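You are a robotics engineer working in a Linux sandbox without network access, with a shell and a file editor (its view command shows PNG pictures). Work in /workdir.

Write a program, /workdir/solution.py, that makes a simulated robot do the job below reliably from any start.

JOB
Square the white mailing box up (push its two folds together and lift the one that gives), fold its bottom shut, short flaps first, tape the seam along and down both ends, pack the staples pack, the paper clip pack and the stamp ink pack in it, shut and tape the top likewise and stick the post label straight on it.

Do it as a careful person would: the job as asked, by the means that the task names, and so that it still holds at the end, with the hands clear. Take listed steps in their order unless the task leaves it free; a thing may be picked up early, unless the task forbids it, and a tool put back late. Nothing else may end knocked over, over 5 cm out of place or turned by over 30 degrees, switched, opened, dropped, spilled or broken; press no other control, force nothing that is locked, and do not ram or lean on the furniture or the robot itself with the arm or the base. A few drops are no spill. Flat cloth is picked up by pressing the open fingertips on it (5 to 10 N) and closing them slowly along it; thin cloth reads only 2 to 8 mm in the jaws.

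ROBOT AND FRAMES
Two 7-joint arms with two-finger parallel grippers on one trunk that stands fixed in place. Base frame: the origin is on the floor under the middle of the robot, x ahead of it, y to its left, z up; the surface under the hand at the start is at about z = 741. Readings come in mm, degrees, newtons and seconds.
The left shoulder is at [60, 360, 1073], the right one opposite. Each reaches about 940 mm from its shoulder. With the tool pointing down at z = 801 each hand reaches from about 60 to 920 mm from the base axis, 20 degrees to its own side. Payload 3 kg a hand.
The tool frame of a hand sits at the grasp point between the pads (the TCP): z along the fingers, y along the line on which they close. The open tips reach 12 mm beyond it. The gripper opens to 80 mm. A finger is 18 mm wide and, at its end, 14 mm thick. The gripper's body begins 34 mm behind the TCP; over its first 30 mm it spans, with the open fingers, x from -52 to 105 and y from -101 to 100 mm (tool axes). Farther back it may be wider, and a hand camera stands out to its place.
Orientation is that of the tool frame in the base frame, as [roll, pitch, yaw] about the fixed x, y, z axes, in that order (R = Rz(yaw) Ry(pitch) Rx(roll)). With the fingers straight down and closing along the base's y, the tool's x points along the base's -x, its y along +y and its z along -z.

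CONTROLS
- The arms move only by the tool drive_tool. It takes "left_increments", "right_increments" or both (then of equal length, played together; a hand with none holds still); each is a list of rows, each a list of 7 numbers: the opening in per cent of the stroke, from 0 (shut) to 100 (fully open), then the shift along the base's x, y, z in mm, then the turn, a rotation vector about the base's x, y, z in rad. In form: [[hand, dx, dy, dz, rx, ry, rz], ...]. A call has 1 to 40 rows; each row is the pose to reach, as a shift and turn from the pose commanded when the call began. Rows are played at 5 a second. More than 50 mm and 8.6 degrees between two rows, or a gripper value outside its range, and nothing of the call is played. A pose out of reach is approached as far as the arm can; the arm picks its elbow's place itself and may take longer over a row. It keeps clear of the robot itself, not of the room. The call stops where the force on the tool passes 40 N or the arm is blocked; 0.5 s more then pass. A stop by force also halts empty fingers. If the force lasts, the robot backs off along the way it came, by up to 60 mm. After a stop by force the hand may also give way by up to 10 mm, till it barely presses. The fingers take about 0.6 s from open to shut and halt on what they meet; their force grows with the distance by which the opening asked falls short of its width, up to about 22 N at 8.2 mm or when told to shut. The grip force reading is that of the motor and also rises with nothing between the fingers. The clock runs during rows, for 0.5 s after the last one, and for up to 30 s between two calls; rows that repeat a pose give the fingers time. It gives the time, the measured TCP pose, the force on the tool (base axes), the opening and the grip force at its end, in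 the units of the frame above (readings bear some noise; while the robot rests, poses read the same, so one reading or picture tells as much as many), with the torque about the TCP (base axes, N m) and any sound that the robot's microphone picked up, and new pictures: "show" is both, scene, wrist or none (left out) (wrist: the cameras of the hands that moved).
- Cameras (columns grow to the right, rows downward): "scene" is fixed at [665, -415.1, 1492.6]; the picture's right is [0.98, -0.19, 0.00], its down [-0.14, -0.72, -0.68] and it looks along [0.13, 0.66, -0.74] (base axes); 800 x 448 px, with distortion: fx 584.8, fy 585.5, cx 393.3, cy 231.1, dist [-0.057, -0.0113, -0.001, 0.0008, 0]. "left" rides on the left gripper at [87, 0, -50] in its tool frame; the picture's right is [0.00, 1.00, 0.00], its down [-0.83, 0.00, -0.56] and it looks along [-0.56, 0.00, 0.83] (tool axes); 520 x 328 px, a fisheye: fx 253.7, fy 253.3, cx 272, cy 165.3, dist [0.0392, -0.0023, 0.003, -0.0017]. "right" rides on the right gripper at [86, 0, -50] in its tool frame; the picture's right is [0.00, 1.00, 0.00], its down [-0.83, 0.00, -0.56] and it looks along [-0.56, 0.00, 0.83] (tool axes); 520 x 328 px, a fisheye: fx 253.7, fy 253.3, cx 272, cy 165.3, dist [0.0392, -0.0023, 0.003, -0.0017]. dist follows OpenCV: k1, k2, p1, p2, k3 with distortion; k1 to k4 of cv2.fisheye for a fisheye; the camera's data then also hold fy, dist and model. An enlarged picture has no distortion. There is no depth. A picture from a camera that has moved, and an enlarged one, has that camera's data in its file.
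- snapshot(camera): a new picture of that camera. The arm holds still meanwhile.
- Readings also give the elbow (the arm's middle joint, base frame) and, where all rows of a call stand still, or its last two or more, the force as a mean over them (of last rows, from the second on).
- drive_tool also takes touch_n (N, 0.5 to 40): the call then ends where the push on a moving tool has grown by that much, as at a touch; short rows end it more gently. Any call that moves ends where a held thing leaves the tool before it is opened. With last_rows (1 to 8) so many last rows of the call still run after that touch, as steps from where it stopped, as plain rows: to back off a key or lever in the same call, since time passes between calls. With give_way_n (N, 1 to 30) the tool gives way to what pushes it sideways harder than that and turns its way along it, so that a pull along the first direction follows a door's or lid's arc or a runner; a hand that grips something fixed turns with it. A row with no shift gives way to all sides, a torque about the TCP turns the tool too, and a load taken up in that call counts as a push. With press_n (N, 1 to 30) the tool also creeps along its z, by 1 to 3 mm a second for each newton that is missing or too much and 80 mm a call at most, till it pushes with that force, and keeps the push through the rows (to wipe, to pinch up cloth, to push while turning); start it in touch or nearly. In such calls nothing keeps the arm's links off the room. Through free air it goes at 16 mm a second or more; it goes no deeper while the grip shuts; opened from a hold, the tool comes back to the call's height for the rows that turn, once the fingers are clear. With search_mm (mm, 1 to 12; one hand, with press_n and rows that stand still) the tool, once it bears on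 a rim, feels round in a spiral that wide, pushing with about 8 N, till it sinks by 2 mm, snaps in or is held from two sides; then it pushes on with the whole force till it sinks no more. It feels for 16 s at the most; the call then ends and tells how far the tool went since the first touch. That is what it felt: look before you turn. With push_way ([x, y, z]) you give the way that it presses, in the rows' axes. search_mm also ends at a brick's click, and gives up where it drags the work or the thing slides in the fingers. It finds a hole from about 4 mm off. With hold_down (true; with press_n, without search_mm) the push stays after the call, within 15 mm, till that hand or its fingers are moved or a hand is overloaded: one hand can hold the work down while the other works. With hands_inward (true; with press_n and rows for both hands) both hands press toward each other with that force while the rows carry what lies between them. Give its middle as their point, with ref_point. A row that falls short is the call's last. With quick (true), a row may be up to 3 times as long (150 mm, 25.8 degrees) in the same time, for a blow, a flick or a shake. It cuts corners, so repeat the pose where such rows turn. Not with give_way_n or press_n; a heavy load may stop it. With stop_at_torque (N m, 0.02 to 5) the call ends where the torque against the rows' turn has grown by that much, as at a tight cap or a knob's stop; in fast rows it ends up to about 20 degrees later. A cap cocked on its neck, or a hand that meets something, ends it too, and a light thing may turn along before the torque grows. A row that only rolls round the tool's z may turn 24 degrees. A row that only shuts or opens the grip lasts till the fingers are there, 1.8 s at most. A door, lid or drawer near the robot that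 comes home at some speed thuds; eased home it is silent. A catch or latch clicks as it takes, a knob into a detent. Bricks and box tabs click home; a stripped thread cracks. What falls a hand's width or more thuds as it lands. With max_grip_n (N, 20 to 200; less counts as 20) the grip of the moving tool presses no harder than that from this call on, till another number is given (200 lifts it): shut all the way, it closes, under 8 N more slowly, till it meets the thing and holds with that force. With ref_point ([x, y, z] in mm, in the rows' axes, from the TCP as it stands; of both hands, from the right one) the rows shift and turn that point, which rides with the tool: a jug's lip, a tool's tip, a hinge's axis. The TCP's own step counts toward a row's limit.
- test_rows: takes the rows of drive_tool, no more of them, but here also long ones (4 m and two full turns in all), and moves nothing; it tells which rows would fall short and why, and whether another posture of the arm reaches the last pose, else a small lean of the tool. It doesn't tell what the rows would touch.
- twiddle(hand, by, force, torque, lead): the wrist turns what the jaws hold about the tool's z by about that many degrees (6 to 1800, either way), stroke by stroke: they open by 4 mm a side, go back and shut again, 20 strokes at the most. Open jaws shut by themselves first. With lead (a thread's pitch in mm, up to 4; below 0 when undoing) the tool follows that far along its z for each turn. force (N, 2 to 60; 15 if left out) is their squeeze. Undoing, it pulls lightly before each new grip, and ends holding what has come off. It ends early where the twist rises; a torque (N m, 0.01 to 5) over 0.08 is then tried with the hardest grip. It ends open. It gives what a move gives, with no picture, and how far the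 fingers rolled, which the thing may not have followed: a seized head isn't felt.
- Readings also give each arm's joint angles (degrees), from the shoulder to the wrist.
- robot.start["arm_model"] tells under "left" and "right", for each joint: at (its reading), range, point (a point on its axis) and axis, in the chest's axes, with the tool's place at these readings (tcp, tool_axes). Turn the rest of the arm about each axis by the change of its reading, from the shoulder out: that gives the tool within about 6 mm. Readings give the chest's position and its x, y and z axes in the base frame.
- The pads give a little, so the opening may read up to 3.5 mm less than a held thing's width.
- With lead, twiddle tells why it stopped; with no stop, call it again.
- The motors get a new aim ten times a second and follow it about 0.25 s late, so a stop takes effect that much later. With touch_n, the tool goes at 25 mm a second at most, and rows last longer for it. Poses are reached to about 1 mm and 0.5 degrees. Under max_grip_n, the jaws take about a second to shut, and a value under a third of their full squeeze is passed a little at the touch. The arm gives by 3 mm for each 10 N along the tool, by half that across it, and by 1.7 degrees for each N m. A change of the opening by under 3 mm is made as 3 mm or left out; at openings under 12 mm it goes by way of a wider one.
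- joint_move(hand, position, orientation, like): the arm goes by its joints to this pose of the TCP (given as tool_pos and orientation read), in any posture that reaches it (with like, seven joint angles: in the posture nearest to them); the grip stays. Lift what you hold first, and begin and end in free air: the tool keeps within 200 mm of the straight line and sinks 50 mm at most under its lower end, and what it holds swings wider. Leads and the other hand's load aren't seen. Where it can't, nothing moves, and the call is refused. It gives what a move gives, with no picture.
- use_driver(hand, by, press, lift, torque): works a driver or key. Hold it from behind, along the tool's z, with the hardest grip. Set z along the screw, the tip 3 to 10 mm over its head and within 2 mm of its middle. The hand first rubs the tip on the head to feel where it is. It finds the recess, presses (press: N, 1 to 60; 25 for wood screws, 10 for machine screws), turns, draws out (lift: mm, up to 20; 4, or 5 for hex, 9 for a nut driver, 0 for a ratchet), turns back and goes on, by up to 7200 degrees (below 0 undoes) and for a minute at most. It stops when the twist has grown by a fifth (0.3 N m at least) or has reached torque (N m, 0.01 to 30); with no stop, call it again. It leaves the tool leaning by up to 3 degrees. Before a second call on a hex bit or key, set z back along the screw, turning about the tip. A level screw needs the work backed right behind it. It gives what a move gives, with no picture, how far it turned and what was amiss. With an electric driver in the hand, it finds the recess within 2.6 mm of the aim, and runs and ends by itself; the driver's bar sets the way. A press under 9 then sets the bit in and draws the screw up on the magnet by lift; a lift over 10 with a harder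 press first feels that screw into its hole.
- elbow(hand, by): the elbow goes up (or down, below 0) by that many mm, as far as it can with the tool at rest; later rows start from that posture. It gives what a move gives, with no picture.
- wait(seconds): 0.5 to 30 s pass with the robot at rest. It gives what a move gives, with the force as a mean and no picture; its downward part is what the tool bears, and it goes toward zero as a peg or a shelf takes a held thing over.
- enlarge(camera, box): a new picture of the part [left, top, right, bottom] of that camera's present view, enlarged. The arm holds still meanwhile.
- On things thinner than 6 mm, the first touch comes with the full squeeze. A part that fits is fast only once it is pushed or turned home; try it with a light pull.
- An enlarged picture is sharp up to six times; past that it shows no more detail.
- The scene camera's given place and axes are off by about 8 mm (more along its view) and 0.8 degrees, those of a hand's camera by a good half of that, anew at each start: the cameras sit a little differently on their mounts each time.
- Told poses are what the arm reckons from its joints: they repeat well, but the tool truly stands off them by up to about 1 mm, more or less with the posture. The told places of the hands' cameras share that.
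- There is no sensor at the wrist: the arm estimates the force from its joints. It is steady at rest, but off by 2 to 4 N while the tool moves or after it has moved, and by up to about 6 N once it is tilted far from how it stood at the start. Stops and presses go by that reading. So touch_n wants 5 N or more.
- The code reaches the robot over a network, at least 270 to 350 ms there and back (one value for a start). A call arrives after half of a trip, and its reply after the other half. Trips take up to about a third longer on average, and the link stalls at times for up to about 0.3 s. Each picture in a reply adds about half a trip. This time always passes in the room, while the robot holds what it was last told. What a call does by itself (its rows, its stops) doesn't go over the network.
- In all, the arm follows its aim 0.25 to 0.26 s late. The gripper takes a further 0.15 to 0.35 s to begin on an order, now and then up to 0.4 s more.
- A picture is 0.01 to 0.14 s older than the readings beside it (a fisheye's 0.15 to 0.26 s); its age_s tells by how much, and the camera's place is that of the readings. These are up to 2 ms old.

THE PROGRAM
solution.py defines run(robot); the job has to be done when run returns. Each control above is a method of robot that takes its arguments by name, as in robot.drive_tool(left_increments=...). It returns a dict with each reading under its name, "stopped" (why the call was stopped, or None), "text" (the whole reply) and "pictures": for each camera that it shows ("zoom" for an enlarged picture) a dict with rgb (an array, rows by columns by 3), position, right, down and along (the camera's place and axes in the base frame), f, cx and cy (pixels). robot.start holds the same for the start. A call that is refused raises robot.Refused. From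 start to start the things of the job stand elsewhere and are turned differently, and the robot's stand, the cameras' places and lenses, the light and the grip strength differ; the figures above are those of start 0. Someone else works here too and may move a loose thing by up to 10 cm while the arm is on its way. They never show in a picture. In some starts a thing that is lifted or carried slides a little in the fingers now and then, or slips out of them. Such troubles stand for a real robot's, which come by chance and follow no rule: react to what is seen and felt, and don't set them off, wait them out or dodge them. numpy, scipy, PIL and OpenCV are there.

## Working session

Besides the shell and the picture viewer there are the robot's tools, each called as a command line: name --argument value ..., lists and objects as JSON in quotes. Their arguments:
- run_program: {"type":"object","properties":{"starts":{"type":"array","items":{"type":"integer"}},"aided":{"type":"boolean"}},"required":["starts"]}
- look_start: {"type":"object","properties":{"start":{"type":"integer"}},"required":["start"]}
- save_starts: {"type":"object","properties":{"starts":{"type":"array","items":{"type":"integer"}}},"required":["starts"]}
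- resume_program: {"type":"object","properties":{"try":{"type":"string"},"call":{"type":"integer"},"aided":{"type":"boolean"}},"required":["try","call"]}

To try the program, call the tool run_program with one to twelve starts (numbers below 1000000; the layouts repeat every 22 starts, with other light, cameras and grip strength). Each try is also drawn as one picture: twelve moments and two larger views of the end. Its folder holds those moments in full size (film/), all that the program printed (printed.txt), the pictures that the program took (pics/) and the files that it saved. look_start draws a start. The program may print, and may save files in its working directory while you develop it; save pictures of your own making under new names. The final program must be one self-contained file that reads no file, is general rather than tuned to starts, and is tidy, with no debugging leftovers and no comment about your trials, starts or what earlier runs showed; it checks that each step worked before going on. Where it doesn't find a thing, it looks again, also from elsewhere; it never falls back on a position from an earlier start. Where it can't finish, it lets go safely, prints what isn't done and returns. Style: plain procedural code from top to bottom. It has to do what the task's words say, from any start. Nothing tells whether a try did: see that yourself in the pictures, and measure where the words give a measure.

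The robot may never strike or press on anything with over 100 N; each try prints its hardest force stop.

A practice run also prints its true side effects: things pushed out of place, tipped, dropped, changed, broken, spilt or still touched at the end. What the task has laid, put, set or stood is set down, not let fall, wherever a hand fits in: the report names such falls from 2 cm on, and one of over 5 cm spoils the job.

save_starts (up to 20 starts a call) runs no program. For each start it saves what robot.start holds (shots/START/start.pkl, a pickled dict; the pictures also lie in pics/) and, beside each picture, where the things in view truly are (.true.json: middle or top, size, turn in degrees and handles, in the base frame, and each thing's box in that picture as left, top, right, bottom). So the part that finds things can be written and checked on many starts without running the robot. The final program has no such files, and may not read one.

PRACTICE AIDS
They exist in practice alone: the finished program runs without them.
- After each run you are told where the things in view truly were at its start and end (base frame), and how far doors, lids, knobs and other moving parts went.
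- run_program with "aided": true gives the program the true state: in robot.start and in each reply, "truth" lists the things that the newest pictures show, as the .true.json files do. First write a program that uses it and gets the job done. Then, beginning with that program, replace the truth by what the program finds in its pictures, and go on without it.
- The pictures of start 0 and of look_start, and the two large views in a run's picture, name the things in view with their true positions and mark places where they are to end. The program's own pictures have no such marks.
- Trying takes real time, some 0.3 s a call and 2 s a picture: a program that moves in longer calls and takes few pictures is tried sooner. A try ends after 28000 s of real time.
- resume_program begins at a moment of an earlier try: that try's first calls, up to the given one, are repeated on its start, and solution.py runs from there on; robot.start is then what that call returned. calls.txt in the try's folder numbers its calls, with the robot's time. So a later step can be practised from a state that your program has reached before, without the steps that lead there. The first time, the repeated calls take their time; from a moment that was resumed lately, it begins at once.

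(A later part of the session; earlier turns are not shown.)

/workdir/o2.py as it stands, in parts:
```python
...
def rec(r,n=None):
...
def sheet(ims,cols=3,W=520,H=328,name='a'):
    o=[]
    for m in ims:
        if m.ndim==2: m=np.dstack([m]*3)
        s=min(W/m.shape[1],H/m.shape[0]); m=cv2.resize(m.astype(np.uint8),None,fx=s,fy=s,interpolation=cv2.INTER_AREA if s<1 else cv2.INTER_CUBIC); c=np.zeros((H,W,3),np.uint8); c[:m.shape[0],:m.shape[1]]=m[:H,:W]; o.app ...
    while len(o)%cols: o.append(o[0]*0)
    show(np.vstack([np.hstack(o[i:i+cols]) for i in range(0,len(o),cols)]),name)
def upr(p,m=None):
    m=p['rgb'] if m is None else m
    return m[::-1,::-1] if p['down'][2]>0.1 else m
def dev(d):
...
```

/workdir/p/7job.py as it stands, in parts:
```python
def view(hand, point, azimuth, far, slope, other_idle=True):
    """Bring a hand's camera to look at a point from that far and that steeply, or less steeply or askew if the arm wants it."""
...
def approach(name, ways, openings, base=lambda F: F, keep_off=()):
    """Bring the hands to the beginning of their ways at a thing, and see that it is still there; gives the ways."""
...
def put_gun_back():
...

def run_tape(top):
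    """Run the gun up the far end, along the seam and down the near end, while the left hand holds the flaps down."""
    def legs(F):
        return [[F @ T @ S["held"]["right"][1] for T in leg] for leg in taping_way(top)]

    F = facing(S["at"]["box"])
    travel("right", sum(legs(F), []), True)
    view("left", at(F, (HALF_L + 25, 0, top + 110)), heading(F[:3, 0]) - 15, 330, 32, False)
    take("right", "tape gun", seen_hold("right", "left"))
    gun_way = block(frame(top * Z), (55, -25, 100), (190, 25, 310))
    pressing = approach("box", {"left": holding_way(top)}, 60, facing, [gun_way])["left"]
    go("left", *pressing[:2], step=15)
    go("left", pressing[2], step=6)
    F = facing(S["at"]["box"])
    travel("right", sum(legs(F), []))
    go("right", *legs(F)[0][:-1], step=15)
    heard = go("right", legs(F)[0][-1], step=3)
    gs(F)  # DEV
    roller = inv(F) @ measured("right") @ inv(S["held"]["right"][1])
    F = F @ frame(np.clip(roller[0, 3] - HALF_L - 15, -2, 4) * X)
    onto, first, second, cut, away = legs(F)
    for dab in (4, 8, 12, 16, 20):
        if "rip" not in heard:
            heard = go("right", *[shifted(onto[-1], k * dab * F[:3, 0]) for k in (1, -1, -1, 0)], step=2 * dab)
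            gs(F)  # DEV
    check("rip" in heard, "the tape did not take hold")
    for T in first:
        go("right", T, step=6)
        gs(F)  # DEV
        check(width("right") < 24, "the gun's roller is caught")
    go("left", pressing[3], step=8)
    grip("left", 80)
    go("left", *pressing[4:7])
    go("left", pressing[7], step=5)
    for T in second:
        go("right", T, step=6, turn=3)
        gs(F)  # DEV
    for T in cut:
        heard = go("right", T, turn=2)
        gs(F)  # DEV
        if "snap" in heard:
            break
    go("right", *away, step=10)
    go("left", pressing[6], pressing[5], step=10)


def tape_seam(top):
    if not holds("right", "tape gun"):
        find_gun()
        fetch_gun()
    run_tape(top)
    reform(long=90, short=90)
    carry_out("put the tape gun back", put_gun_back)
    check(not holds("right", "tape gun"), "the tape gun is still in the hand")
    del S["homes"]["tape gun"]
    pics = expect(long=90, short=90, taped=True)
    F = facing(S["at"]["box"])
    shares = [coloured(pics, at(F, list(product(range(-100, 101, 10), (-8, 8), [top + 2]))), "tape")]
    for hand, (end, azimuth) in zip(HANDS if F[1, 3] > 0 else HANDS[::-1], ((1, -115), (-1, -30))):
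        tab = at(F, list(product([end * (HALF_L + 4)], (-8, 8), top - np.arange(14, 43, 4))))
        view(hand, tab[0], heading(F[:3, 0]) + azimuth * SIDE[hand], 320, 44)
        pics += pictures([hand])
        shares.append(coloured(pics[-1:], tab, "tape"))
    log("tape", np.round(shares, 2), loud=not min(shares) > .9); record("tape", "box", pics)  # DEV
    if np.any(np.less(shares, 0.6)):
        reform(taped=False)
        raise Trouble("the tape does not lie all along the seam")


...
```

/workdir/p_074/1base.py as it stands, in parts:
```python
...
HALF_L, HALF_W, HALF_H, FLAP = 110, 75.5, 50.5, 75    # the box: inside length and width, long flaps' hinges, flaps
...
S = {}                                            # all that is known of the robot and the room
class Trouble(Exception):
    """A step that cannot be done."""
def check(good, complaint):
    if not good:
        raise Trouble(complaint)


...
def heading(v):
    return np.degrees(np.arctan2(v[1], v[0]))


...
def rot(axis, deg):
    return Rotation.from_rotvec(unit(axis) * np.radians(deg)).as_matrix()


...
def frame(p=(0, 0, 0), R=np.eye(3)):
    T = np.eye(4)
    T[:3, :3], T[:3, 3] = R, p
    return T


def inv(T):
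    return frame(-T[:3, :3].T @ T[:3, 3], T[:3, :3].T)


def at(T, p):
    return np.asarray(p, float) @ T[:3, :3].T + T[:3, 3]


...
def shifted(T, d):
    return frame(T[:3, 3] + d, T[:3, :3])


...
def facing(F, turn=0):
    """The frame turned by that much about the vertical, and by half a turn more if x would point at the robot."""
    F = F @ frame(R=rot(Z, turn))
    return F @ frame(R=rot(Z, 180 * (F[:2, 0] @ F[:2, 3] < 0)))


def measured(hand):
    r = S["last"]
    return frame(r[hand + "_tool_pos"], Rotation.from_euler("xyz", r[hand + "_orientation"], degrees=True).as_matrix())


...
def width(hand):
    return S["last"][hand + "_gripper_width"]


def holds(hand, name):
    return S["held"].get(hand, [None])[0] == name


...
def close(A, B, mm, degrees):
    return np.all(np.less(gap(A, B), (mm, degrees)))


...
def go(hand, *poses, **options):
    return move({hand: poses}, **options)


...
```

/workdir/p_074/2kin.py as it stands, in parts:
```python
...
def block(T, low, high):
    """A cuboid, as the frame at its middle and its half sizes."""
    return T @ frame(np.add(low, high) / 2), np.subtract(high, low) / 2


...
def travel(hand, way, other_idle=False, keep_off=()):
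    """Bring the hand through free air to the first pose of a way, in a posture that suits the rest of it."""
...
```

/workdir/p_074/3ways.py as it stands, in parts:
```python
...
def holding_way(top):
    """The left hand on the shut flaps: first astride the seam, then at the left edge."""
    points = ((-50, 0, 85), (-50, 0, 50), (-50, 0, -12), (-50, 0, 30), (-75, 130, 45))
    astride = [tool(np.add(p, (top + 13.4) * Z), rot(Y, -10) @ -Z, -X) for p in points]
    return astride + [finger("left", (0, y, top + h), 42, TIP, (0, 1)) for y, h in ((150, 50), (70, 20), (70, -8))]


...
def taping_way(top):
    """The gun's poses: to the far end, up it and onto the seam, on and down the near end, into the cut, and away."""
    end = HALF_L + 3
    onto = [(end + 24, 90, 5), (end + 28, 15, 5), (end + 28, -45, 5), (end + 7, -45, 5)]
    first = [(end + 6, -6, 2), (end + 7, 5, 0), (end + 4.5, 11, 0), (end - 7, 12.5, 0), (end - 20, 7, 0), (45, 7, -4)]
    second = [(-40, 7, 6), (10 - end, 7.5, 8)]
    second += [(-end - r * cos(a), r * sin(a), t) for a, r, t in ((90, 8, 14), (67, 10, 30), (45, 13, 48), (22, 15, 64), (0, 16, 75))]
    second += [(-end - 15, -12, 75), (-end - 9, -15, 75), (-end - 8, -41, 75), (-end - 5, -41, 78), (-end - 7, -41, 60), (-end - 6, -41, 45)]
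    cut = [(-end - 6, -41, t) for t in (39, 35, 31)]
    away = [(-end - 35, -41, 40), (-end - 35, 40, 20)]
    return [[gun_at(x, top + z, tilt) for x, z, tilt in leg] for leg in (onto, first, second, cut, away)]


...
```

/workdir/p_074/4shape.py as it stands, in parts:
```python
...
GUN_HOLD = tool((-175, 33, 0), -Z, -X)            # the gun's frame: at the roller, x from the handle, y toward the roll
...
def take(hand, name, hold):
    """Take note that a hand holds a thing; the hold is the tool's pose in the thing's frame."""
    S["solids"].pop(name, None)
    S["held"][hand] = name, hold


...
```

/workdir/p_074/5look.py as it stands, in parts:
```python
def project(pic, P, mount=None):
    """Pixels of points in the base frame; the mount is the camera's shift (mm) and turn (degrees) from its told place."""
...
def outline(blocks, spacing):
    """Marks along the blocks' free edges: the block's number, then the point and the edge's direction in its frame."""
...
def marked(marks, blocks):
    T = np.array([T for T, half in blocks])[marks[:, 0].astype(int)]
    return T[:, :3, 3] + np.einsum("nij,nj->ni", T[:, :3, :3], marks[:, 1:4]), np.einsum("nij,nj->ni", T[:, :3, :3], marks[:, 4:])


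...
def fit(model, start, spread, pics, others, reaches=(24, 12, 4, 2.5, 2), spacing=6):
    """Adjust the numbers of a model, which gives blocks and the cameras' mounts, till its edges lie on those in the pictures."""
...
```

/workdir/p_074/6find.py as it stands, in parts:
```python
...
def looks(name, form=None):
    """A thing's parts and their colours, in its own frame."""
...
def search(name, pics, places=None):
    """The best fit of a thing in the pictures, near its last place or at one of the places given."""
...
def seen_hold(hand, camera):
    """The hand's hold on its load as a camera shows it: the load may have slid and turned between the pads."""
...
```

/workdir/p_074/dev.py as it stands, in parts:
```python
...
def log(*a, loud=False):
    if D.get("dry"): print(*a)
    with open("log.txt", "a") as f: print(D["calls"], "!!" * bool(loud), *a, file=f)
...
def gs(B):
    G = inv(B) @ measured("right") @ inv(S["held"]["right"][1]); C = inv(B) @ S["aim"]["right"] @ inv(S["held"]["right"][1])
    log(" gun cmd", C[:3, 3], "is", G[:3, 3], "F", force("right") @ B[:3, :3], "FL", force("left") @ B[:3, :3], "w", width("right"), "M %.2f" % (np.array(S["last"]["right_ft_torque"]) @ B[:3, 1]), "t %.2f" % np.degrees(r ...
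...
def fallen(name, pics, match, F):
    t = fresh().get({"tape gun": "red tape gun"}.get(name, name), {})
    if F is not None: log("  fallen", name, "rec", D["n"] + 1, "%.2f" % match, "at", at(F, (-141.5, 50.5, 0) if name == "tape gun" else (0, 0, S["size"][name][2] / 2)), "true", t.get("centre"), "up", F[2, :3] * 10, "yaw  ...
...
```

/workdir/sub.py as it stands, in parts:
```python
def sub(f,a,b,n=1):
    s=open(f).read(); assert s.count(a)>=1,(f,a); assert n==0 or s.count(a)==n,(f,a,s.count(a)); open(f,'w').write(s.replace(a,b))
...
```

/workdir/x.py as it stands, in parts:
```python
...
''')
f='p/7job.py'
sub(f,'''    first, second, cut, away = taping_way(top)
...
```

View /workdir/v/a.png

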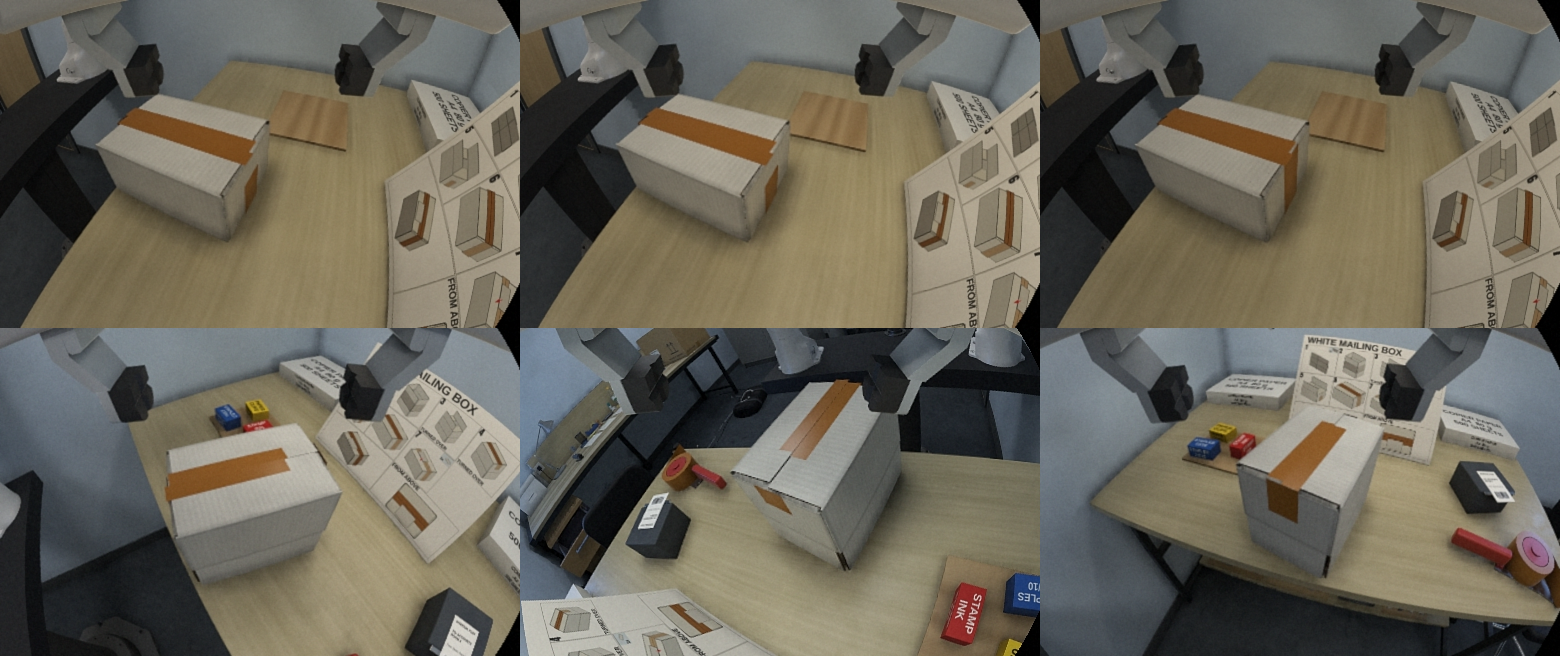

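```bash
cd /workdir && sed -n 104,135p runs/074_start27/log.txt | grep -v "travel\|route\|File\|~~\|\^\^" | cut -c1-180; sed -n '314,321p;368,374p' runs/074_start59/log.txt | cut -c1-180; grep -n "def seen_hold" -A22 p/6find.py;  grep -n "def holding_way" -A16 p/3ways.py
```

```text
235    check box rec 30 0.63 moved [-0.6 -0.1 -0.2] err [-0.6  0.4  0.1  0. ] [92. 54. 83. 54. 95.] [ -0.   1. -10.   1.   2.]
241   gun cmd [120.  -0. 133.] is [126.1  -2.1 132.9] F [ 6.4  2.9 -2.4] FL [-6.9  0.1 23.7] w 21.4 M -0.63 t 1.32 heard: rip
242   gun cmd [119.  -0. 172.] is [122.5  -0.4 172.4] F [ 3.5  2.3 -2.2] FL [-6.8  0.4 23.1] w 21.7 M -0.39 t 0.89 heard: rip
243   gun cmd [120.  -0. 183.] is [120.2   0.3 183.8] F [ 0.4  3.5 -3.2] FL [-6.8 -0.2 23.9] w 21.4 M 0.09 t 0.25 
244   gun cmd [117.5  -0.  189. ] is [117.8  -0.4 189.2] F [-0.8  2.6 -1.6] FL [-6.3 -0.1 23.4] w 21.4 M 0.14 t 0.11 
245   gun cmd [106.   -0.  190.5] is [105.9  -0.5 190.7] F [ 0.3  4.7 -2. ] FL [-6.   0.2 22.9] w 21.4 M 0.21 t 0.09 
246   gun cmd [ 93.  -0. 185.] is [ 92.4  -0.9 185.5] F [ 0.8  1.7 -0.7] FL [-6.4 -0.4 23.6] w 21.4 M 0.24 t 0.06 
247   gun cmd [ 45.   0. 185.] is [ 44.9  -1.  185.6] F [ 0.9  3.6 -0.2] FL [-6.3 -0.2 23.2] w 21.4 M 0.29 t 0.12 
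252   gun cmd [-40.   0. 185.] is [-40.5   0.5 186. ] F [1.4 3.8 2.9] FL [-4.9 -1.9 18.6] w 21.4 M 0.16 t -0.04 heard: rip, rip
253   gun cmd [-103.     0.   185.5] is [-104.    -0.8  186.1] F [1.6 1.3 0.6] FL [-5.3 -1.2 18.7] w 21.4 M 0.29 t -0.13 heard: rip, rip
254   gun cmd [-113.    0.  186.] is [-114.1   -0.   186.3] F [ 1.2  3.5 -0.7] FL [-5.2 -1.9 18.8] w 21.4 M 0.11 t -0.21 
255   gun cmd [-116.9    0.   187.2] is [-118.    -0.6  187.1] F [ 1.9  2.5 -1.7] FL [-5.1 -1.5 18.6] w 21.4 M 0.29 t -0.21 
256   gun cmd [-122.2    0.   187.2] is [-123.3    0.3  187. ] F [ 1.1  1.6 -1.9] FL [-4.5 -1.7 18.3] w 21.4 M 0.20 t -0.20 
257   gun cmd [-126.9    0.   183.6] is [-127.4   -0.4  183.9] F [ 0.6  2.4 -0.5] FL [-5.4 -1.4 19.1] w 21.4 M 0.40 t -0.05 
258   gun cmd [-129.    0.  178.] is [-129.3    0.1  178.3] F [ 1.4  3.8 -1. ] FL [-4.7 -2.  18.5] w 21.4 M 0.44 t -0.08 
259   gun cmd [-128.    0.  166.] is [-128.3    0.6  166.7] F [ 1.3  2.3 -0.6] FL [-4.3 -2.  18.4] w 21.4 M 0.39 t -0.08 
260   gun cmd [-122.    0.  163.] is [-122.1    0.6  163.9] F [ 0.9  2.5 -2.5] FL [-5.1 -1.6 18.7] w 21.4 M 0.32 t -0.08 
261   gun cmd [-121.    0.  137.] is [-120.9    0.5  137.5] F [ 0.7  3.9 -2.3] FL [-5.2 -1.9 18.9] w 21.4 M 0.39 t -0.08 
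262   gun cmd [-118.    0.  137.] is [-119.3    0.4  137.1] F [-1.6  4.2 -2.3] FL [-4.6 -2.  18.4] w 21.4 M 0.53 t -0.38 
263   gun cmd [-120.    0.  137.] is [-119.3   -0.5  137.7] F [-0.7  2.5 -2.5] FL [-3.4 -2.1 18.5] w 21.4 M 0.31 t 0.20 heard: rip
264   gun cmd [-119.    0.  137.] is [-119.7   -0.1  137.4] F [-1.8  1.8 -2.6] FL [-3.7 -2.2 18.5] w 21.4 M 0.62 t -0.09 heard: rip
265   gun cmd [-119.    0.  137.] is [-121.4    1.2  136.3] F [-2.7  2.  -3. ] FL [-2.8 -2.1 18.4] w 21.4 M 0.69 t -0.42 heard: snap
283    locate box rec 31 0.64 moved [-0.5 -0.5  0.1] err [0.  0.1 0.1 0.3] [92. 90. 90. 90. 90.] [-0.  1. -3.  2. -3.]
290 !! tape [0.8 0.9 1. ]
675   gun cmd [120.  -0.  59.] is [125.6  -1.2  59. ] F [ 8.5  3.2 -2.6] FL [-9.4  5.7 26.7] w 22.0 M -0.26 t 1.39 
676   gun cmd [120.  -0.  59.] is [121.8  -0.5  59.4] F [ 4.   2.9 -1.2] FL [-9.6  5.3 27.1] w 22.3 M 0.13 t 0.49 heard: rip
677   gun cmd [119.   0.  98.] is [121.9   0.1  98.1] F [ 6.2  2.6 -3.8] FL [-9.   5.4 26.7] w 22.3 M -0.10 t 0.72 
678   gun cmd [120.  -0. 109.] is [121.8  -0.  108.8] F [ 5.2  3.3 -3.4] FL [-9.3  5.3 27.1] w 22.0 M 0.19 t 0.40 
679   gun cmd [117.5   0.  115. ] is [117.2  -0.6 114.7] F [ 5.3  4.  -3.3] FL [-9.3  5.3 27. ] w 22.0 M 0.33 t -0.02 
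680   gun cmd [106.    0.  116.5] is [106.2  -0.2 116.5] F [ 6.6  3.9 -0.5] FL [-8.7  5.4 26.3] w 22.0 M 0.43 t -0.06 
681   gun cmd [ 93.   0. 111.] is [ 93.3   0.1 116.3] F [ 8.5  3.2 11.9] FL [-7.9  5.1 25.9] w 22.0 M 0.63 t -0.00 heard: snap, rip
682   gun cmd [ 45.  -0. 111.] is [ 44.4   0.8 116. ] F [ 7.9  1.9 11.9] FL [-8.2  5.3 26.2] w 22.0 M 0.70 t -0.16 heard: rip
760   gun cmd [120.  -0.  59.] is [126.1  -2.   59.6] F [ 8.2  3.4 -2.7] FL [-9.   4.4 28.5] w 22.0 M -0.16 t 1.30 heard: rip
761   gun cmd [119.  -0.  98.] is [123.3  -1.   97.4] F [ 8.3  3.2 -3.9] FL [-9.2  3.9 28.6] w 22.3 M -0.09 t 1.08 
762   gun cmd [120.   0. 109.] is [121.5  -0.  108.9] F [ 4.6  3.  -1.5] FL [-8.   3.7 27.6] w 22.0 M 0.23 t 0.24 
763   gun cmd [117.5   0.  115. ] is [117.7  -0.3 114.8] F [ 4.8  2.8 -2.9] FL [-8.2  4.  28.2] w 22.0 M 0.47 t 0.02 
764   gun cmd [106.   -0.  116.5] is [105.9  -0.3 116.6] F [ 4.4  2.5 -0.6] FL [-8.4  4.5 28.2] w 22.0 M 0.38 t 0.00 heard: rip
765   gun cmd [ 93.   0. 111.] is [ 94.   -0.9 116.3] F [ 6.7  2.  12.7] FL [-7.4  3.6 27.5] w 22.0 M 0.55 t 0.00 heard: rip
766   gun cmd [ 45.   0. 111.] is [ 45.1   0.  115.8] F [ 7.4  4.4 11.9] FL [-7.5  3.9 27.6] w 22.0 M 0.76 t -0.19 heard: rip
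154:def seen_hold(hand, camera):
155-    """The hand's hold on its load as a camera shows it: the load may have slid and turned between the pads."""
156-    name, hold = S["held"][hand]
157-
158-    def slid(x):
159-        return hold @ frame((x[0], 0, x[1]), rot(Y, x[2]))
160-
161-    def model(x):
162-        return [(measured(hand) @ inv(slid(x)) @ T, half) for (T, half), colour in looks(name)], S["mount"]
163-
164-    pics = pictures([camera])
165-    x, match = fit(model, [0, 0, 0], [4, 3, 5], pics, [], (40, 24, 12, 4, 2.5, 2), 2.5)
166-    held(hand, pics, x, match)  # DEV
167-    return slid(x) if match > 0.8 * ENOUGH else hold
168-
169-
170-def guess_white(pic):
171-    """The tones of white card in a camera, judged from the table's wood."""
172-    tones = pic["tones"][::2, ::2].reshape(-1, 3)
173-    tones = tones[tones[:, 0] > np.percentile(tones[:, 0], 98) - 0.7]
174-    wood = tones[tones[:, 2] > np.percentile(tones[:, 2], 85)]
175-    return np.median(wood, 0) - (-0.3, 0.055, 0.185)
176-
98:def holding_way(top):
99-    """The left hand on the shut flaps: first astride the seam, then at the left edge."""
100-    points = ((-50, 0, 85), (-50, 0, 50), (-50, 0, -12), (-50, 0, 30), (-75, 130, 45))
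101-    astride = [tool(np.add(p, (top + 13.4) * Z), rot(Y, -10) @ -Z, -X) for p in points]
102-    return astride + [finger("left", (0, y, top + h), 42, TIP, (0, 1)) for y, h in ((150, 50), (70, 20), (70, -8))]
103-
104-
105-def raising_way():
106-    """The gun's poses from lying to hanging. Its head stays on the table at first, or its weight would turn it in the jaws."""
107-    stages = [(a, 0) for a in range(0, 61, 10)] + [(60, 20), (60, 100)]
108-    return [frame((175 * (cos(a) - 1), 0, 8 * sin(a) + 28 * (cos(a) - 1) + up), rot(Y, a)) for a, up in stages]
109-
110-
111-def swinging_way(F, camera, lean=0, roll=0, steepest=60):
112-    """The hand comes to the end of the lying gun's handle and goes up with it, while the gun turns between the pads."""
113-    ahead = unit(F[:3, 0] * (1, 1, 0))
114-    upright = tool(at(F, (-278, 33, 0)), -Z, camera * np.cross(F[:3, 1], Z))
```

```bash
cd /workdir && cat > gf.py <<'E'
import re,glob,sys
for r in sys.argv[1:]:
  for f in sorted(glob.glob('/workdir/runs/%03d_*/log.txt'%int(r))):
    out=[];cur=None
    for l in open(f):
        m=re.search(r'gun cmd \[(.*?)\] is \[(.*?)\] F \[(.*?)\]',l)
        if m:
            c,i,F=[list(map(float,g.split())) for g in m.groups()]
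            if c[0]>115 and (cur is None or last<100): cur=[]; out.append(cur); cur.append("T" if c[2]<100 else "B")
            last=c[0]; s="".join(w[0].upper() for w in re.findall(r'\b(rip|snap)',l))
            if c[0]>118: cur.append("%.1f%s"%(i[0]-c[0],s))
            elif c[0]>100: cur.append(s or ".")
            elif c[0]>-105: cur.append("z%.1f%s"%(i[2]-c[2],s))
            else: cur[-1]+=s.lower() or "."
    print(f[-12:-8],"   |   ".join(" ".join(c) for c in out))
E
python3 gf.py 73 74
```

```text
rt22 B 6.2R 5.2R -0.1R . . z5.7 z5.6R z5.6RRR z4.9RR......rr...s
rt23 B 7.2R 5.1R -0.6 . . z4.9R z4.8R z4.9RRR z4.2RR......rr...s   |   T 6.5R 5.6RR 0.2 . . z5.1R z5.3R z4.8RRR z4.6RR......rr...s
rt25 B 6.8R 5.4R 0.2 . . z5.8R z6.0RR z5.7RR z5.2RR......rr...s   |   T 6.7R 4.8RR 0.0 . . z5.4R z5.4R z5.5RRR z5.0RR......rr...s
rt28 B 5.9R 4.5R 0.1 . . z5.6R z5.6R z5.6RRR z4.9RR......rr...s   |   T 5.9R 4.8R 0.6 . R z5.9R z5.6R z5.8RRR z5.1RR......rr...s
rt29 B 5.5R 4.3R 0.7 . R z6.1 z5.5R z5.9RRR z5.4RR.......r...s   |   T 4.4R 5.0R 0.5 . R z6.3R z6.1R z5.9RR z5.6RR.......r...s
rt31 B 7.8R 5.3R -0.4 . . z5.2R z5.1R z5.2RR z4.6RR......rr...s   |   T 8.8R 5.2R 0.6 . . z5.7R z5.6R z5.5RRR z5.0RR......rr...s
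rt33 B 7.5R 5.0R 0.0 . . z4.8R z4.7R z4.7RR z4.1RR......rr...s   |   T 6.8R 5.3RR -0.3 . . z4.3R z4.4R z4.1RRR z3.6RR......rr...s
rt34 B 5.1R 4.7R 1.5 . R z6.2 z6.1R z6.3RRR z5.6RR......rr...s   |   T 6.4R 4.6R 0.3 . . z5.7R z5.7R z5.9RRR z5.4RR......rr.srsrsrsr.s
rt35 B 7.4R 5.1R -0.4 . . z5.1R z4.9R z4.7RR z4.0RR......rr...s
rt37 B 6.3R 5.6R -0.7 . . z5.2R z5.4R z5.1RRR z4.7RR......rr...s
rt38 B 5.5 1.9R 3.0 0.1 . R z6.5 z6.4R z6.5RR z6.1RR......rr...s   |   T 4.9R 4.7R 0.1 . R z6.4 z6.2RR z6.2RR z5.7RR......rr...s
rt39 B 6.7R 4.8RR 0.2 . . z4.6R z4.4R z4.0RRR z3.4RR.......r...s   |   T 5.8R 4.9RR 0.0 . . z4.2R z3.8R z3.6RRR z3.4RR.......r...s
rt24 B 6.0R 5.4R 0.9R . . z6.0 z6.2RR z6.1RR z5.4RR......rr...s   |   T 5.9R 4.8R 0.6 . R z6.2R z6.2R z6.2RRR z5.7RR......rr.srsrs...
rt26 B 5.4R 5.0R 0.7 . R z6.4 z6.2RR z6.1RR z5.6RR......rr...s   |   T 4.8R 4.4R 0.8R . . z6.7R z6.4R z6.4RRR z6.0RR......rrsrsrs...
rt27 B 6.1R 3.5R 0.2 . . z0.5 z0.6 z1.0RR z0.6RR.........rrs   |   T 6.3R 6.0R 2.0 R . z7.4R z7.3R z6.7RRR z6.2RR......rr...s
rt30 B 5.8R 4.6R 0.2 . . z5.7R z5.9R z5.3RR z4.8RR......rr...s   |   T 5.4R 4.4R 1.4 . . z6.0R z5.9R z5.5RR z5.3RR......rr.srsrsrsr.s
rt32 
rt40 B 6.2R 5.9R 0.5 . . z5.5R z6.0RR z6.0RR z5.7RR......rr...s   |   T 5.9R 6.0R 0.9 . . z6.0R z6.2R z6.1RRR z5.8RR......rr...s
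rt41 B 7.0R 5.4R -0.6 . . z4.9R z4.9R z4.7RRR z4.0RR......rr...s   |   T 6.4R 5.0R -0.8 . . z5.1R z5.1R z4.7RRR z4.5RR......rr...s
rt42 B 6.1R 5.7R -0.2 . . z5.3R z5.5R z5.5RR z5.0RR......rr...s   |   T 6.5R 5.2R 0.0 . . z5.5R z5.5R z5.6RRR z4.9RR......rr...s
rt43 B 6.2R 5.5R 0.1 . . z5.2R z5.1R z4.9RRR z4.6RR......rr...s   |   T 6.5R 5.2R 0.1 . . z5.7R z5.7R z5.5RR z5.3RR......rr...s
rt44 B 5.8R 5.9R 0.0 . R z5.2 z5.0R z5.0RRR z4.6RR......rr...s   |   T 6.5R 5.9R 0.1R . . z5.0 z4.8R z5.1RR z4.7RR......rr...s
rt57 B 7.0R 4.1R -0.3 . . z4.1R z4.1R z4.2RRR z3.4RR......rr...s   |   T 6.7R 4.5R 0.0 . . z3.9R z4.1R z3.9RRR z3.6RR.......r...s
rt59 B 4.4 1.3R 2.7 1.0 . . z5.7R z5.2R z5.4RRR z4.7RR......rr....s   |   T 5.2R 4.2 0.5 . . z5.5SR z5.1R z5.0RRR z4.6RR........r..s   |   T 5.6 1.8R 2.9 1.8 . . z5.3SR z5.0R z5.1RRR z4.4RR........rsrsrsrsr..s   |   T 6.1R 4.3 1.5 . R z5.3R z4.8R z5.0RRR z4.6RR......rr.srsrsr.s
```

```bash
cd /workdir && grep -h "held" runs/074_start27/log.txt | head -3 | cut -c1-200; grep -h "held.*gun" runs/07[34]_*/log.txt | awk '{$1="";print}' | cut -c1-100 | sort -k8 | head -50 | tr '\n' ';' | sed 's/held//g; s/tape gun//g; s/  */ /g' | cut -c1-2500; grep -n "def held" -A9 p/dev.py; grep -n "^def fit" -A42 p/5look.py
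```

```text
230    held tape gun rec 29 0.48 [  8.2 -20.    6. ]
405    held staples pack rec 43 0.57 [ 1.6 -0.6 -0.5]
414    held staples pack rec 45 0.65 [ 0.7 -1.   1. ]
 rec 29 0.63 [-0.5 -0.1 0.8]; rec 67 0.69 [-0.4 -0.1 0.8]; rec 29 0.66 [-0.4 -0.2 0.9]; rec 35 0.67 [-2.3 -0.3 1.1]; rec 30 0.64 [-0.3 -0.4 1.2]; rec 67 0.62 [-0.8 -1.8 1.3]; rec 68 0.67 [ 0. -0.4 1. ]; rec 68 0.67 [-1.1 0. 0.5]; rec 73 0.66 [-2.1 0. 0.9]; rec 79 0.62 [1.2 0. 1.1]; rec 29 0.66 [2.7 0.1 1. ]; rec 29 0.68 [2.3 0.1 1. ]; rec 42 0.68 [4. 0.2 1.1]; rec 67 0.66 [2.8 0.2 1.1]; rec 35 0.58 [2.1 0.3 1.1]; rec 83 0.68 [2.4 0.5 1. ]; rec 29 0.69 [1.6 0.5 1.2]; rec 80 0.68 [3.8 0.5 1.2]; rec 30 0.67 [-0.2 0.6 0.6]; rec 29 0.66 [2.7 0.6 1. ]; rec 70 0.66 [1.7 0.6 1.3]; rec 35 0.55 [2. 0.7 0.8]; rec 67 0.67 [1.2 0.7 0.9]; rec 29 0.61 [-0.4 0.8 0.8]; rec 75 0.60 [0.3 0.8 0.8]; rec 29 0.64 [1.8 0.9 1. ]; rec 29 0.67 [1. 1. 0.8]; rec 30 0.66 [3.8 1. 1.2]; rec 71 0.65 [3.4 1.1 1.1]; rec 30 0.55 [1.5 1.1 1.2]; rec 32 0.71 [1.7 1.2 1. ]; rec 67 0.63 [ 1.3 -0.8 1. ]; rec 30 0.63 [3.1 1.3 1.3]; rec 67 0.68 [0.5 1.4 0.4]; rec 29 0.71 [-0.3 1.5 0.7]; rec 68 0.64 [3.6 1.6 1. ]; rec 70 0.56 [2.3 1.6 1. ]; rec 29 0.64 [ 1.7 -0.6 1.1]; rec 70 0.69 [0.5 2. 0.4]; rec 67 0.70 [0.7 2. 0.6]; rec 67 0.69 [ 2.7 -0.6 0.5]; rec 75 0.69 [ 2.9 -0.6 0.5]; rec 29 0.71 [ 3. -0.5 0.2]; rec 83 0.68 [ 3.2 -0.1 0.3]; rec 29 0.48 [ 8.2 -20. 6. ];
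70:def held(hand, pics, x, match):
71-    log("  held", S["held"][hand][0], "rec", D["n"] + 1, "%.2f" % match, x); record("held", None, pics, x=x)
72-def surveyed(pics):
73-    log("surveyed z err", S["at"]["table"][2, 3] - D.get("zt", np.nan)); record("calib", "box", pics, all=dict(D["T"]))
74-def true_pose(name):
75-    T = fresh(); zt = D["zt"]
76-    if name == "box":
77-        if "box" not in T and S["form"]["stance"] == "lying" and "box back wall" in T:
78-            b = T["box back wall"]; ax = -np.array(b["axis"]); F = frame([*b["centre"][:2], zt], rot(Z, heading(ax)))
79-            return F @ frame(150 * cos(180 - b["now"]) * Y)
117:def fit(model, start, spread, pics, others, reaches=(24, 12, 4, 2.5, 2), spacing=6):
118-    """Adjust the numbers of a model, which gives blocks and the cameras' mounts, till its edges lie on those in the pictures."""
119-    x, spread = np.array(start, float), np.array(spread, float)
120-    marks = outline(model(x)[0], spacing)
121-    for reach in reaches:
122-        models = [model(x + d) for d in np.vstack([0 * x, np.eye(len(x)) * 0.05])]
123-        points = [marked(marks, blocks) for blocks, mounts in models]
124-        S["mount"] = models[0][1]
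125-        J, change = [], []
126-        for pic in pics:
127-            shown = in_view(pic, points[0][0], models[0][0] + others)
128-            if shown.any():
129-                pixels = np.array([project(pic, P[shown], mounts[pic["name"]]) for (P, d), (b, mounts) in zip(points, models)])
130-                uv, across, profiles = edge_profiles(pic, points[0][0][shown], points[0][1][shown], reach)
131-                J.append(np.sum((pixels[1:] - uv) * across, 2).T / 0.05)
132-                change.append(profiles)
133-        if not J:
134-            break
135-        J, (offsets, clear) = np.vstack(J), peaks(np.vstack(change))
136-        if reach > 10:
137-            x += sweep(J, clear, spread)
138-            continue
139-        best = np.arange(len(J)), np.argmax(clear * np.exp(-(offsets / reach)**2), 1)
140-        offsets, clear, step = offsets[best], clear[best], 0 * x
141-        for scale in (1, 0.6, 0.4, 0.4):
142-            weights = 0.3 * clear / (1 + ((offsets - J @ step) / (scale * reach))**2)**2
143-            step = np.linalg.solve(J.T * weights @ J + np.diag(spread**-2), J.T @ (weights * offsets) + (start - x) / spread**2)
144-        x += step
145-    blocks, S["mount"] = model(x)
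146-    found = matches(marks, blocks, pics, others)
147-    return x, found.sum() / (len(found) + 8)
148-
149-
150-def colour_map(pic, colour):
151-    """For each pixel, how surely it is of that colour."""
152-    if colour not in pic["maps"]:
153-        low, high = np.array(COLOURS[colour], np.float32).T
154-        tones = pic["tones"] - np.float32(S["white"][pic["name"]])
155-        pic["maps"][colour] = np.clip(0.5 + (np.minimum(tones - low, high - tones) / np.float32((0.2, 0.05, 0.05))).min(2), 0, 1)
156-    return pic["maps"][colour]
157-
158-
159-def coloured(pics, P, colour, blocks=()):
```

```bash
cd /workdir && cat > hh.py <<'E'
exec(open('o2.py').read())
def test(f,n=None,show=False):
    d=rec(f,n)
    if d['kind']!='held': return
    pics=dev(d); hand='right' if holds('right','tape gun') else 'left'; name,hold=S['held'][hand]
    def slid(x): return hold @ frame((x[0], 0, x[1]), rot(Y, x[2]))
    def model(x): return [(measured(hand) @ inv(slid(x)) @ T, half) for (T, half), colour in looks(name)], S["mount"]
    R=[fit(model,[0,0,0],[4,3,5],pics,[],(40,24,12,4,2.5,2)[k:],2.5) for k in range(4)]
    m=[r[1] for r in R]
    if show or np.abs(R[0][0]-R[np.argmax(m)][0]).max()>1.5: print(f[-24:],name,*["%s %.2f"%r for r in R],flush=True)
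test('74_27',29,True)
import re
for f in sorted(glob.glob('runs/074_*/log.txt')):
    for n in re.findall(r'held .*? rec (\d+)',open(f).read()): test(f[:-7]+'rec%03d.pkl'%int(n))
E
time python3 hh.py
```

```text
74_27 tape gun [  8.2 -20.    6. ] 0.48 [  1.5 -15.1   0.6] 0.40 [-3.6 -9.6  3.3] 0.36 [-1.6 -0.2  0.1] 0.29
s/074_start40/rec043.pkl staples pack [ 2.5 -1.6 -1.1] 0.67 [ 2.5 -1.6 -1.1] 0.67 [ 2.1 -2.4  0.7] 0.68 [ 2.5 -1.6 -1.1] 0.67
s/074_start41/rec071.pkl stamp ink pack [ 0.7 -1.6  1.1] 0.59 [ 0.7 -1.5  1.1] 0.59 [-1.1  0.   1.8] 0.63 [-1.1  0.   1.8] 0.63
s/074_start57/rec062.pkl paper clip pack [ 2.9 -3.   3.2] 0.55 [ 3.  -3.   3.4] 0.55 [ 3.6 -4.   8.1] 0.75 [ 1.9 -2.1  0.3] 0.65
real	0m15.979s
user	0m15.616s
sys	0m0.187s
```

```bash
cd /workdir && grep -n "def overlay" -A12 o2.py; python3 - <<'E'
exec(open('o2.py').read())
d=rec('74_27',29); pics=dev(d); hand='right'; name,hold=S['held'][hand]
def slid(x): return hold @ frame((x[0], 0, x[1]), rot(Y, x[2]))
def model(x): return [(measured(hand) @ inv(slid(x)) @ T, half) for (T, half), colour in looks(name)], S["mount"]
R=sorted([fit(model,s,[4,3,5],pics,[],(24,12,4,2.5,2),2.5) for s in product((-10,0,10),(-20,-10,0,10),(-10,-5,0,5,10))],key=lambda r:-r[1])
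for r in R[:6]: print(r)
p=pics[0]; ims=[]
for x in (None,[8.2,-20,6],R[0][0]):
    m=cv2.resize(d['pics'][0]['rgb'],None,fx=2,fy=2)
    if x is not None:
        b=model(x)[0]; P=marked(outline(b,3),b)[0]
        for u in project(p,P): cv2.circle(m,tuple((2*u+.5).astype(int)),1,(0,255,0),-1)
    ims.append(upr(d['pics'][0],m)[60:520,200:800])
sheet(ims,3,520,400)
E
```

```text
43:def overlay(p,blocks,others=[],s=2,sp=4,crop=True,hidden=False):
44-    m=cv2.resize(p['rgb'],None,fx=s,fy=s,interpolation=cv2.INTER_CUBIC); P,Dn=marked(outline(blocks,sp),blocks); v=in_view(p,P,blocks+others)
45-    if v.any():
46-        uv,ac,ch=edge_profiles(p,P[v],Dn[v],3); off,cl=peaks(ch); g=(cl*np.exp(-(off/1.5)**2)).max(1); uv=((uv+.5)*s-.5).round().astype(int)
47-        for (x,y),k in zip(uv,g): m[y:y+1+(s>1),x:x+1+(s>1)]=(0,255,0) if k>.4 else (255,0,255)
48-        if crop: lo=np.maximum(uv.min(0)-25,0); hi=uv.max(0)+25; m=m[lo[1]:hi[1],lo[0]:hi[0]]
49-    return upr(p,m).copy()
50-_dv=open('/workdir/p/dev.py').read(); exec(_dv[_dv.index('def true_pose'):_dv.index('def record')]); D={}
51-def fresh(): return D['T']
52-def tp(d,name=None):
53-    D.update(T=d.get('all') or d['T'],zt=d['zt']); return true_pose(name or d['name'])
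54-def recs(runs,sel=lambda d:True):
55-    M=pickle.load(open('/workdir/mounts.pkl','rb'))
(array([  0.7, -24.6,   9.7]), np.float64(0.661435594270132))
(array([  0.8, -24.6,   9.7]), np.float64(0.6601187521749736))
(array([  0.8, -24.6,   9.7]), np.float64(0.6597534550038961))
(array([  0.7, -24.6,   9.7]), np.float64(0.6592881738434644))
(array([  0.6, -24.8,   9.8]), np.float64(0.6589210588100677))
(array([  0.5, -24.8,   9.8]), np.float64(0.658703613868119))
```

View /workdir/v/a.png

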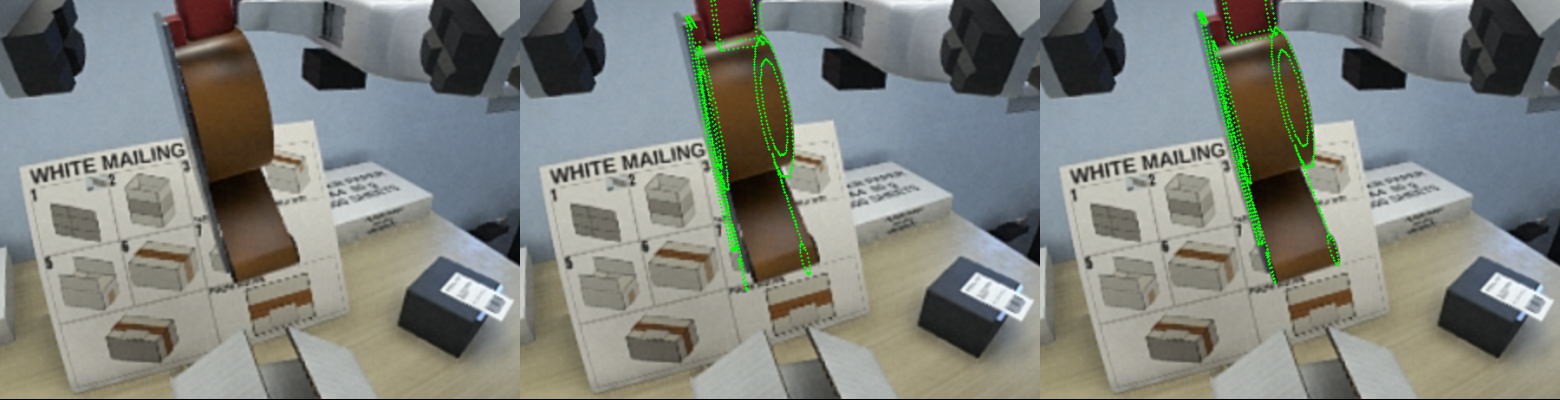

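```bash
cd /workdir && grep -h " tape \[" runs/07[34]_*/log.txt | sed 's/.*tape//' | sort | uniq -c; python3 - <<'E'
exec(open('sub.py').read())
sub('p/6find.py',"""    x, match = fit(model, [0, 0, 0], [4, 3, 5], pics, [], (40, 24, 12, 4, 2.5, 2), 2.5)
""","""    x, match = fit(model, [0, 0, 0], [4, 3, 5], pics, [], spacing=2.5)
    for guess in product((-6, 6), (-18, -6, 6), (-8, 0, 8)) if match < 0.62 else ():
        other, other_match = fit(model, guess, [4, 3, 5], pics, [], spacing=2.5)
        if other_match > match + 0.03:
            x, match = other, other_match
""")
sub('p/3ways.py',"""    onto = [(end + 24, 90, 5), (end + 28, 15, 5), (end + 28, -45, 5), (end + 7, -45, 5)]
    first = [(end + 6, -6, 2), (end + 7, 5, 0), (end + 4.5, 11, 0), (end - 7, 12.5, 0), (end - 20, 7, 0), (45, 7, -4)]
""","""    onto = [(end + 24, 90, 5), (end + 28, 15, 5), (end + 28, -42, 5), (end + 7, -42, 5)]
    first = [(end + 4.5, -33, 4), (end + 4.5, -14, 3), (end + 6, -6, 2), (end + 7, 5, 0), (end + 4.5, 11, 0), (end - 7, 12.5, 0),
             (end - 20, 7, 0), (45, 7, -4)]
""")
s=open('p/7job.py').read()
a=s.index('def run_tape'); b=s.index('    go("left", pressing[3], step=8)')
new='''def run_tape(top):
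    """Run the gun up the far end, along the seam and down the near end, while the left hand holds the flaps down."""
    def legs():
        return [[F @ T @ S["held"]["right"][1] for T in leg] for leg in taping_way(top)]

    def roller():
        return inv(F) @ measured("right") @ inv(S["held"]["right"][1])

    def sticks(heard, dabs):
        """Whether the tape is heard to unroll, if need be after dabbing it on the end wall."""
        for dab in dabs:
            if "rip" not in heard:
                heard = go("right", *[shifted(S["aim"]["right"], k * dab * F[:3, 0]) for k in (1, -1, -1, 0)], step=2 * dab)
                gs(F)  # DEV
        return "rip" in heard

    F = facing(S["at"]["box"])
    travel("right", sum(legs(), []), True)
    view("left", at(F, (HALF_L + 25, 0, top + 110)), heading(F[:3, 0]) - 15, 330, 32, False)
    take("right", "tape gun", seen_hold("right", "left"))
    if not close(GUN_HOLD, S["held"]["right"][1], 14, 12):
        put_gun_back()
        raise Trouble("the tape gun has slid in the jaws")
    gun_room = block(frame(top * Z), (55, -25, 100), (190, 25, 310))
    pressing = approach("box", {"left": holding_way(top)}, 60, facing, [gun_room])["left"]
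    go("left", *pressing[:2], step=15)
    go("left", pressing[2], step=6)
    F = facing(S["at"]["box"])
    travel("right", sum(legs(), []))
    go("right", *legs()[0][:-1], step=15)
    heard = go("right", legs()[0][-1], step=3)
    gs(F)  # DEV
    F = F @ frame(np.clip(roller()[0, 3] - HALF_L - 15, -2, 4) * X)
    check(sticks(heard, (4, 8, 12, 16, 20)), "the tape did not take hold")
    heard = go("right", *legs()[1][:3], step=6)
    gs(F)  # DEV
    if "rip" not in heard:
        sticks(go("right", legs()[1][1], step=6), (4, 8, 12))
    for T in legs()[1][3:-1]:
        go("right", T, step=6)
        gs(F)  # DEV
        check(width("right") < 24, "the gun's roller is caught")
    for attempt in range(3):
        above = roller()[2, 3] - top - 12.4
        if abs(above) > 1.5:
            take("right", "tape gun", inv(F @ shifted(roller(), -above * Z)) @ measured("right"))
            go("right", legs()[1][-2], step=3)
            gs(F)  # DEV
    onto, first, second, cut, away = legs()
    go("right", first[-1], step=6)
    gs(F)  # DEV
'''
open('p/7job.py','w').write(s[:a]+new+s[b:])
sub('p/7job.py',"range(-100, 101, 10), (-8, 8), [top + 2]","range(-104, 105, 8), (-8, 8), [top + 2]")
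sub('p/7job.py',"np.less(shares, 0.6)","np.less(shares, (0.92, 0.75, 0.75))")
E
sed -n 276,300p runs/074_start44/log.txt | grep -v "~~\|\^\^" | cut -c1-220; grep -n "def peeling_way" -A32 p/3ways.py; grep -n "^def coloured" -A14 p/5look.py
```

```text
      1  [0.8 0.9 1. ]
      1  [1.  0.1 1. ]
      1  [1.  1.  0.7]
      3  [1.  1.  0.8]
      1  [1. 0. 1.]
     38  [1. 1. 1.]
601  travel left [ 16.9 -14.4  -2.4 135.4   2.2  55.8 -38. ] room 39
604  travel right [ 29.6   7.8   2.6 109.5   2.6  59.7 -41.7] room 65
608    locate box rec 69 0.65 moved [-1.6 -0.2  0.2] err [ 0.4  1.1  0.2 -0.2] [87. 90. 90. 90. 90.] [-0. -0. -3. -0. -3.]
608  travel left [   0.6   40.8   10.2   65.6    5.    77.3 -106.9] room 39
612  travel right [ 53.   -7.4  -1.5 137.9  -7.1  38.5  25.8] room 36
615  tape [1. 1. 1.]
615  == 19 stick the label on call 615 clock 1303 real 1315 cpu 118
615  travel left [-11.2 -36.4  -0.5 154.2  -0.4  62.2 -11.5] room 20
618  travel right [20.1 56.4  0.9 42.  -0.8 81.6  1.7] room 15
622    locate label feeder rec 71 0.81 moved [ 1.2 -0.7  0.2] err [-0.4 -1.6  0.2  0.4]
622  travel right [  8.5  46.1  12.7  87.7 -39.1  14.7 -54.6] room 38
626    check label feeder rec 72 0.79 moved [ 1.4  0.7 -0. ] err [ 0.9 -0.8  0.2  0.3]
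634 !!   ! 634 drive_tool stopped in row 1 (right hand): the force on the tool passed its limit at 40 N (the readings are from after the stop); the commanded pose is now the measured one
634    File "solution.py", line 1962, in carry_out
    step(*arguments)
  File "solution.py", line 1750, in stick_label
    peel_label()
  File "solution.py", line 1738, in peel_label
    grip("right", opening - 27)
  File "solution.py", line 205, in grip
    go(hand, S["aim"][hand])
166:def peeling_way():
167-    """The open jaws' lower finger goes under the label's free end and bends it up along its arc."""
168-    pinch = label_pinch(0, 0, 55, -14) @ frame(-40 * Y)
169-    under = shifted(pinch, -12 * Z)
170-    return [under @ frame((0, -16, -85)), under @ frame(-28 * Z), under] + [shifted(pinch, 33 * (X - rot(Y, a) @ X)) for a in (0, 16, 32)]
171-
172-
173-def labelling_ways(top):
174-    """The right hand lays the label from its far end back, the left one pins that end down."""
175-    spot = frame((0, LABEL_SIDE, top))
176-    lay = [spot @ label_pinch(49 - 66 * cos(a), 66 * sin(a), 50, 16.5) for a in range(60, -1, -10)]
177-    pin = spot @ frame((33, 18, 0), rot(Z, -20)) @ finger("left", (0, 0, 0), 35, (9, -32, 12), (0, 1))
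178-    return {"left": [shifted(pin, d) for d in ((0, 60, 45), 15 * Z, -7 * Z)], "right": [shifted(lay[0], 50 * Z)] + lay}
179-
180-
181-def smoothing_way(top):
182-    """The shut left fingers press the label on, from end to end."""
183-    points = [(33, 40)] + [(x, h) for x in (33, 0, -33) for h in (12, -4, 12)] + [(-33, 60)]
184-    return [finger("left", (x, LABEL_SIDE + 8, top + h), 20, TIP, (0, 1)) for x, h in points]
159:def coloured(pics, P, colour, blocks=()):
160-    """The share of the points, unhidden by the box and the blocks, that have that colour; nan if too few are in view."""
161-    blocks = [*S["solids"]["box"], *blocks]
162-    seen = np.concatenate([sample(colour_map(pic, colour), project(pic, P)[None])[0][in_view(pic, P, blocks)] for pic in pics])
163-    return seen.mean() if len(seen) > min(len(P) / 4, 20) else np.nan
164-
165-
166-def contrast(pic, P):
167-    """By how much the darkest of the points are darker than most."""
168-    return np.ptp(np.percentile(sample(pic["tones"], project(pic, P)[None])[0, :, 0], (3, 60)))
169-
170-
171-def true_colours(parts, pics):
172-    """The share of the parts' faces that the pictures show in their own colours."""
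173-    faces = [p for p in product((-1, -.6, 0, .6, 1), repeat=3) if np.sum(np.abs(p) == 1) == 1]
```

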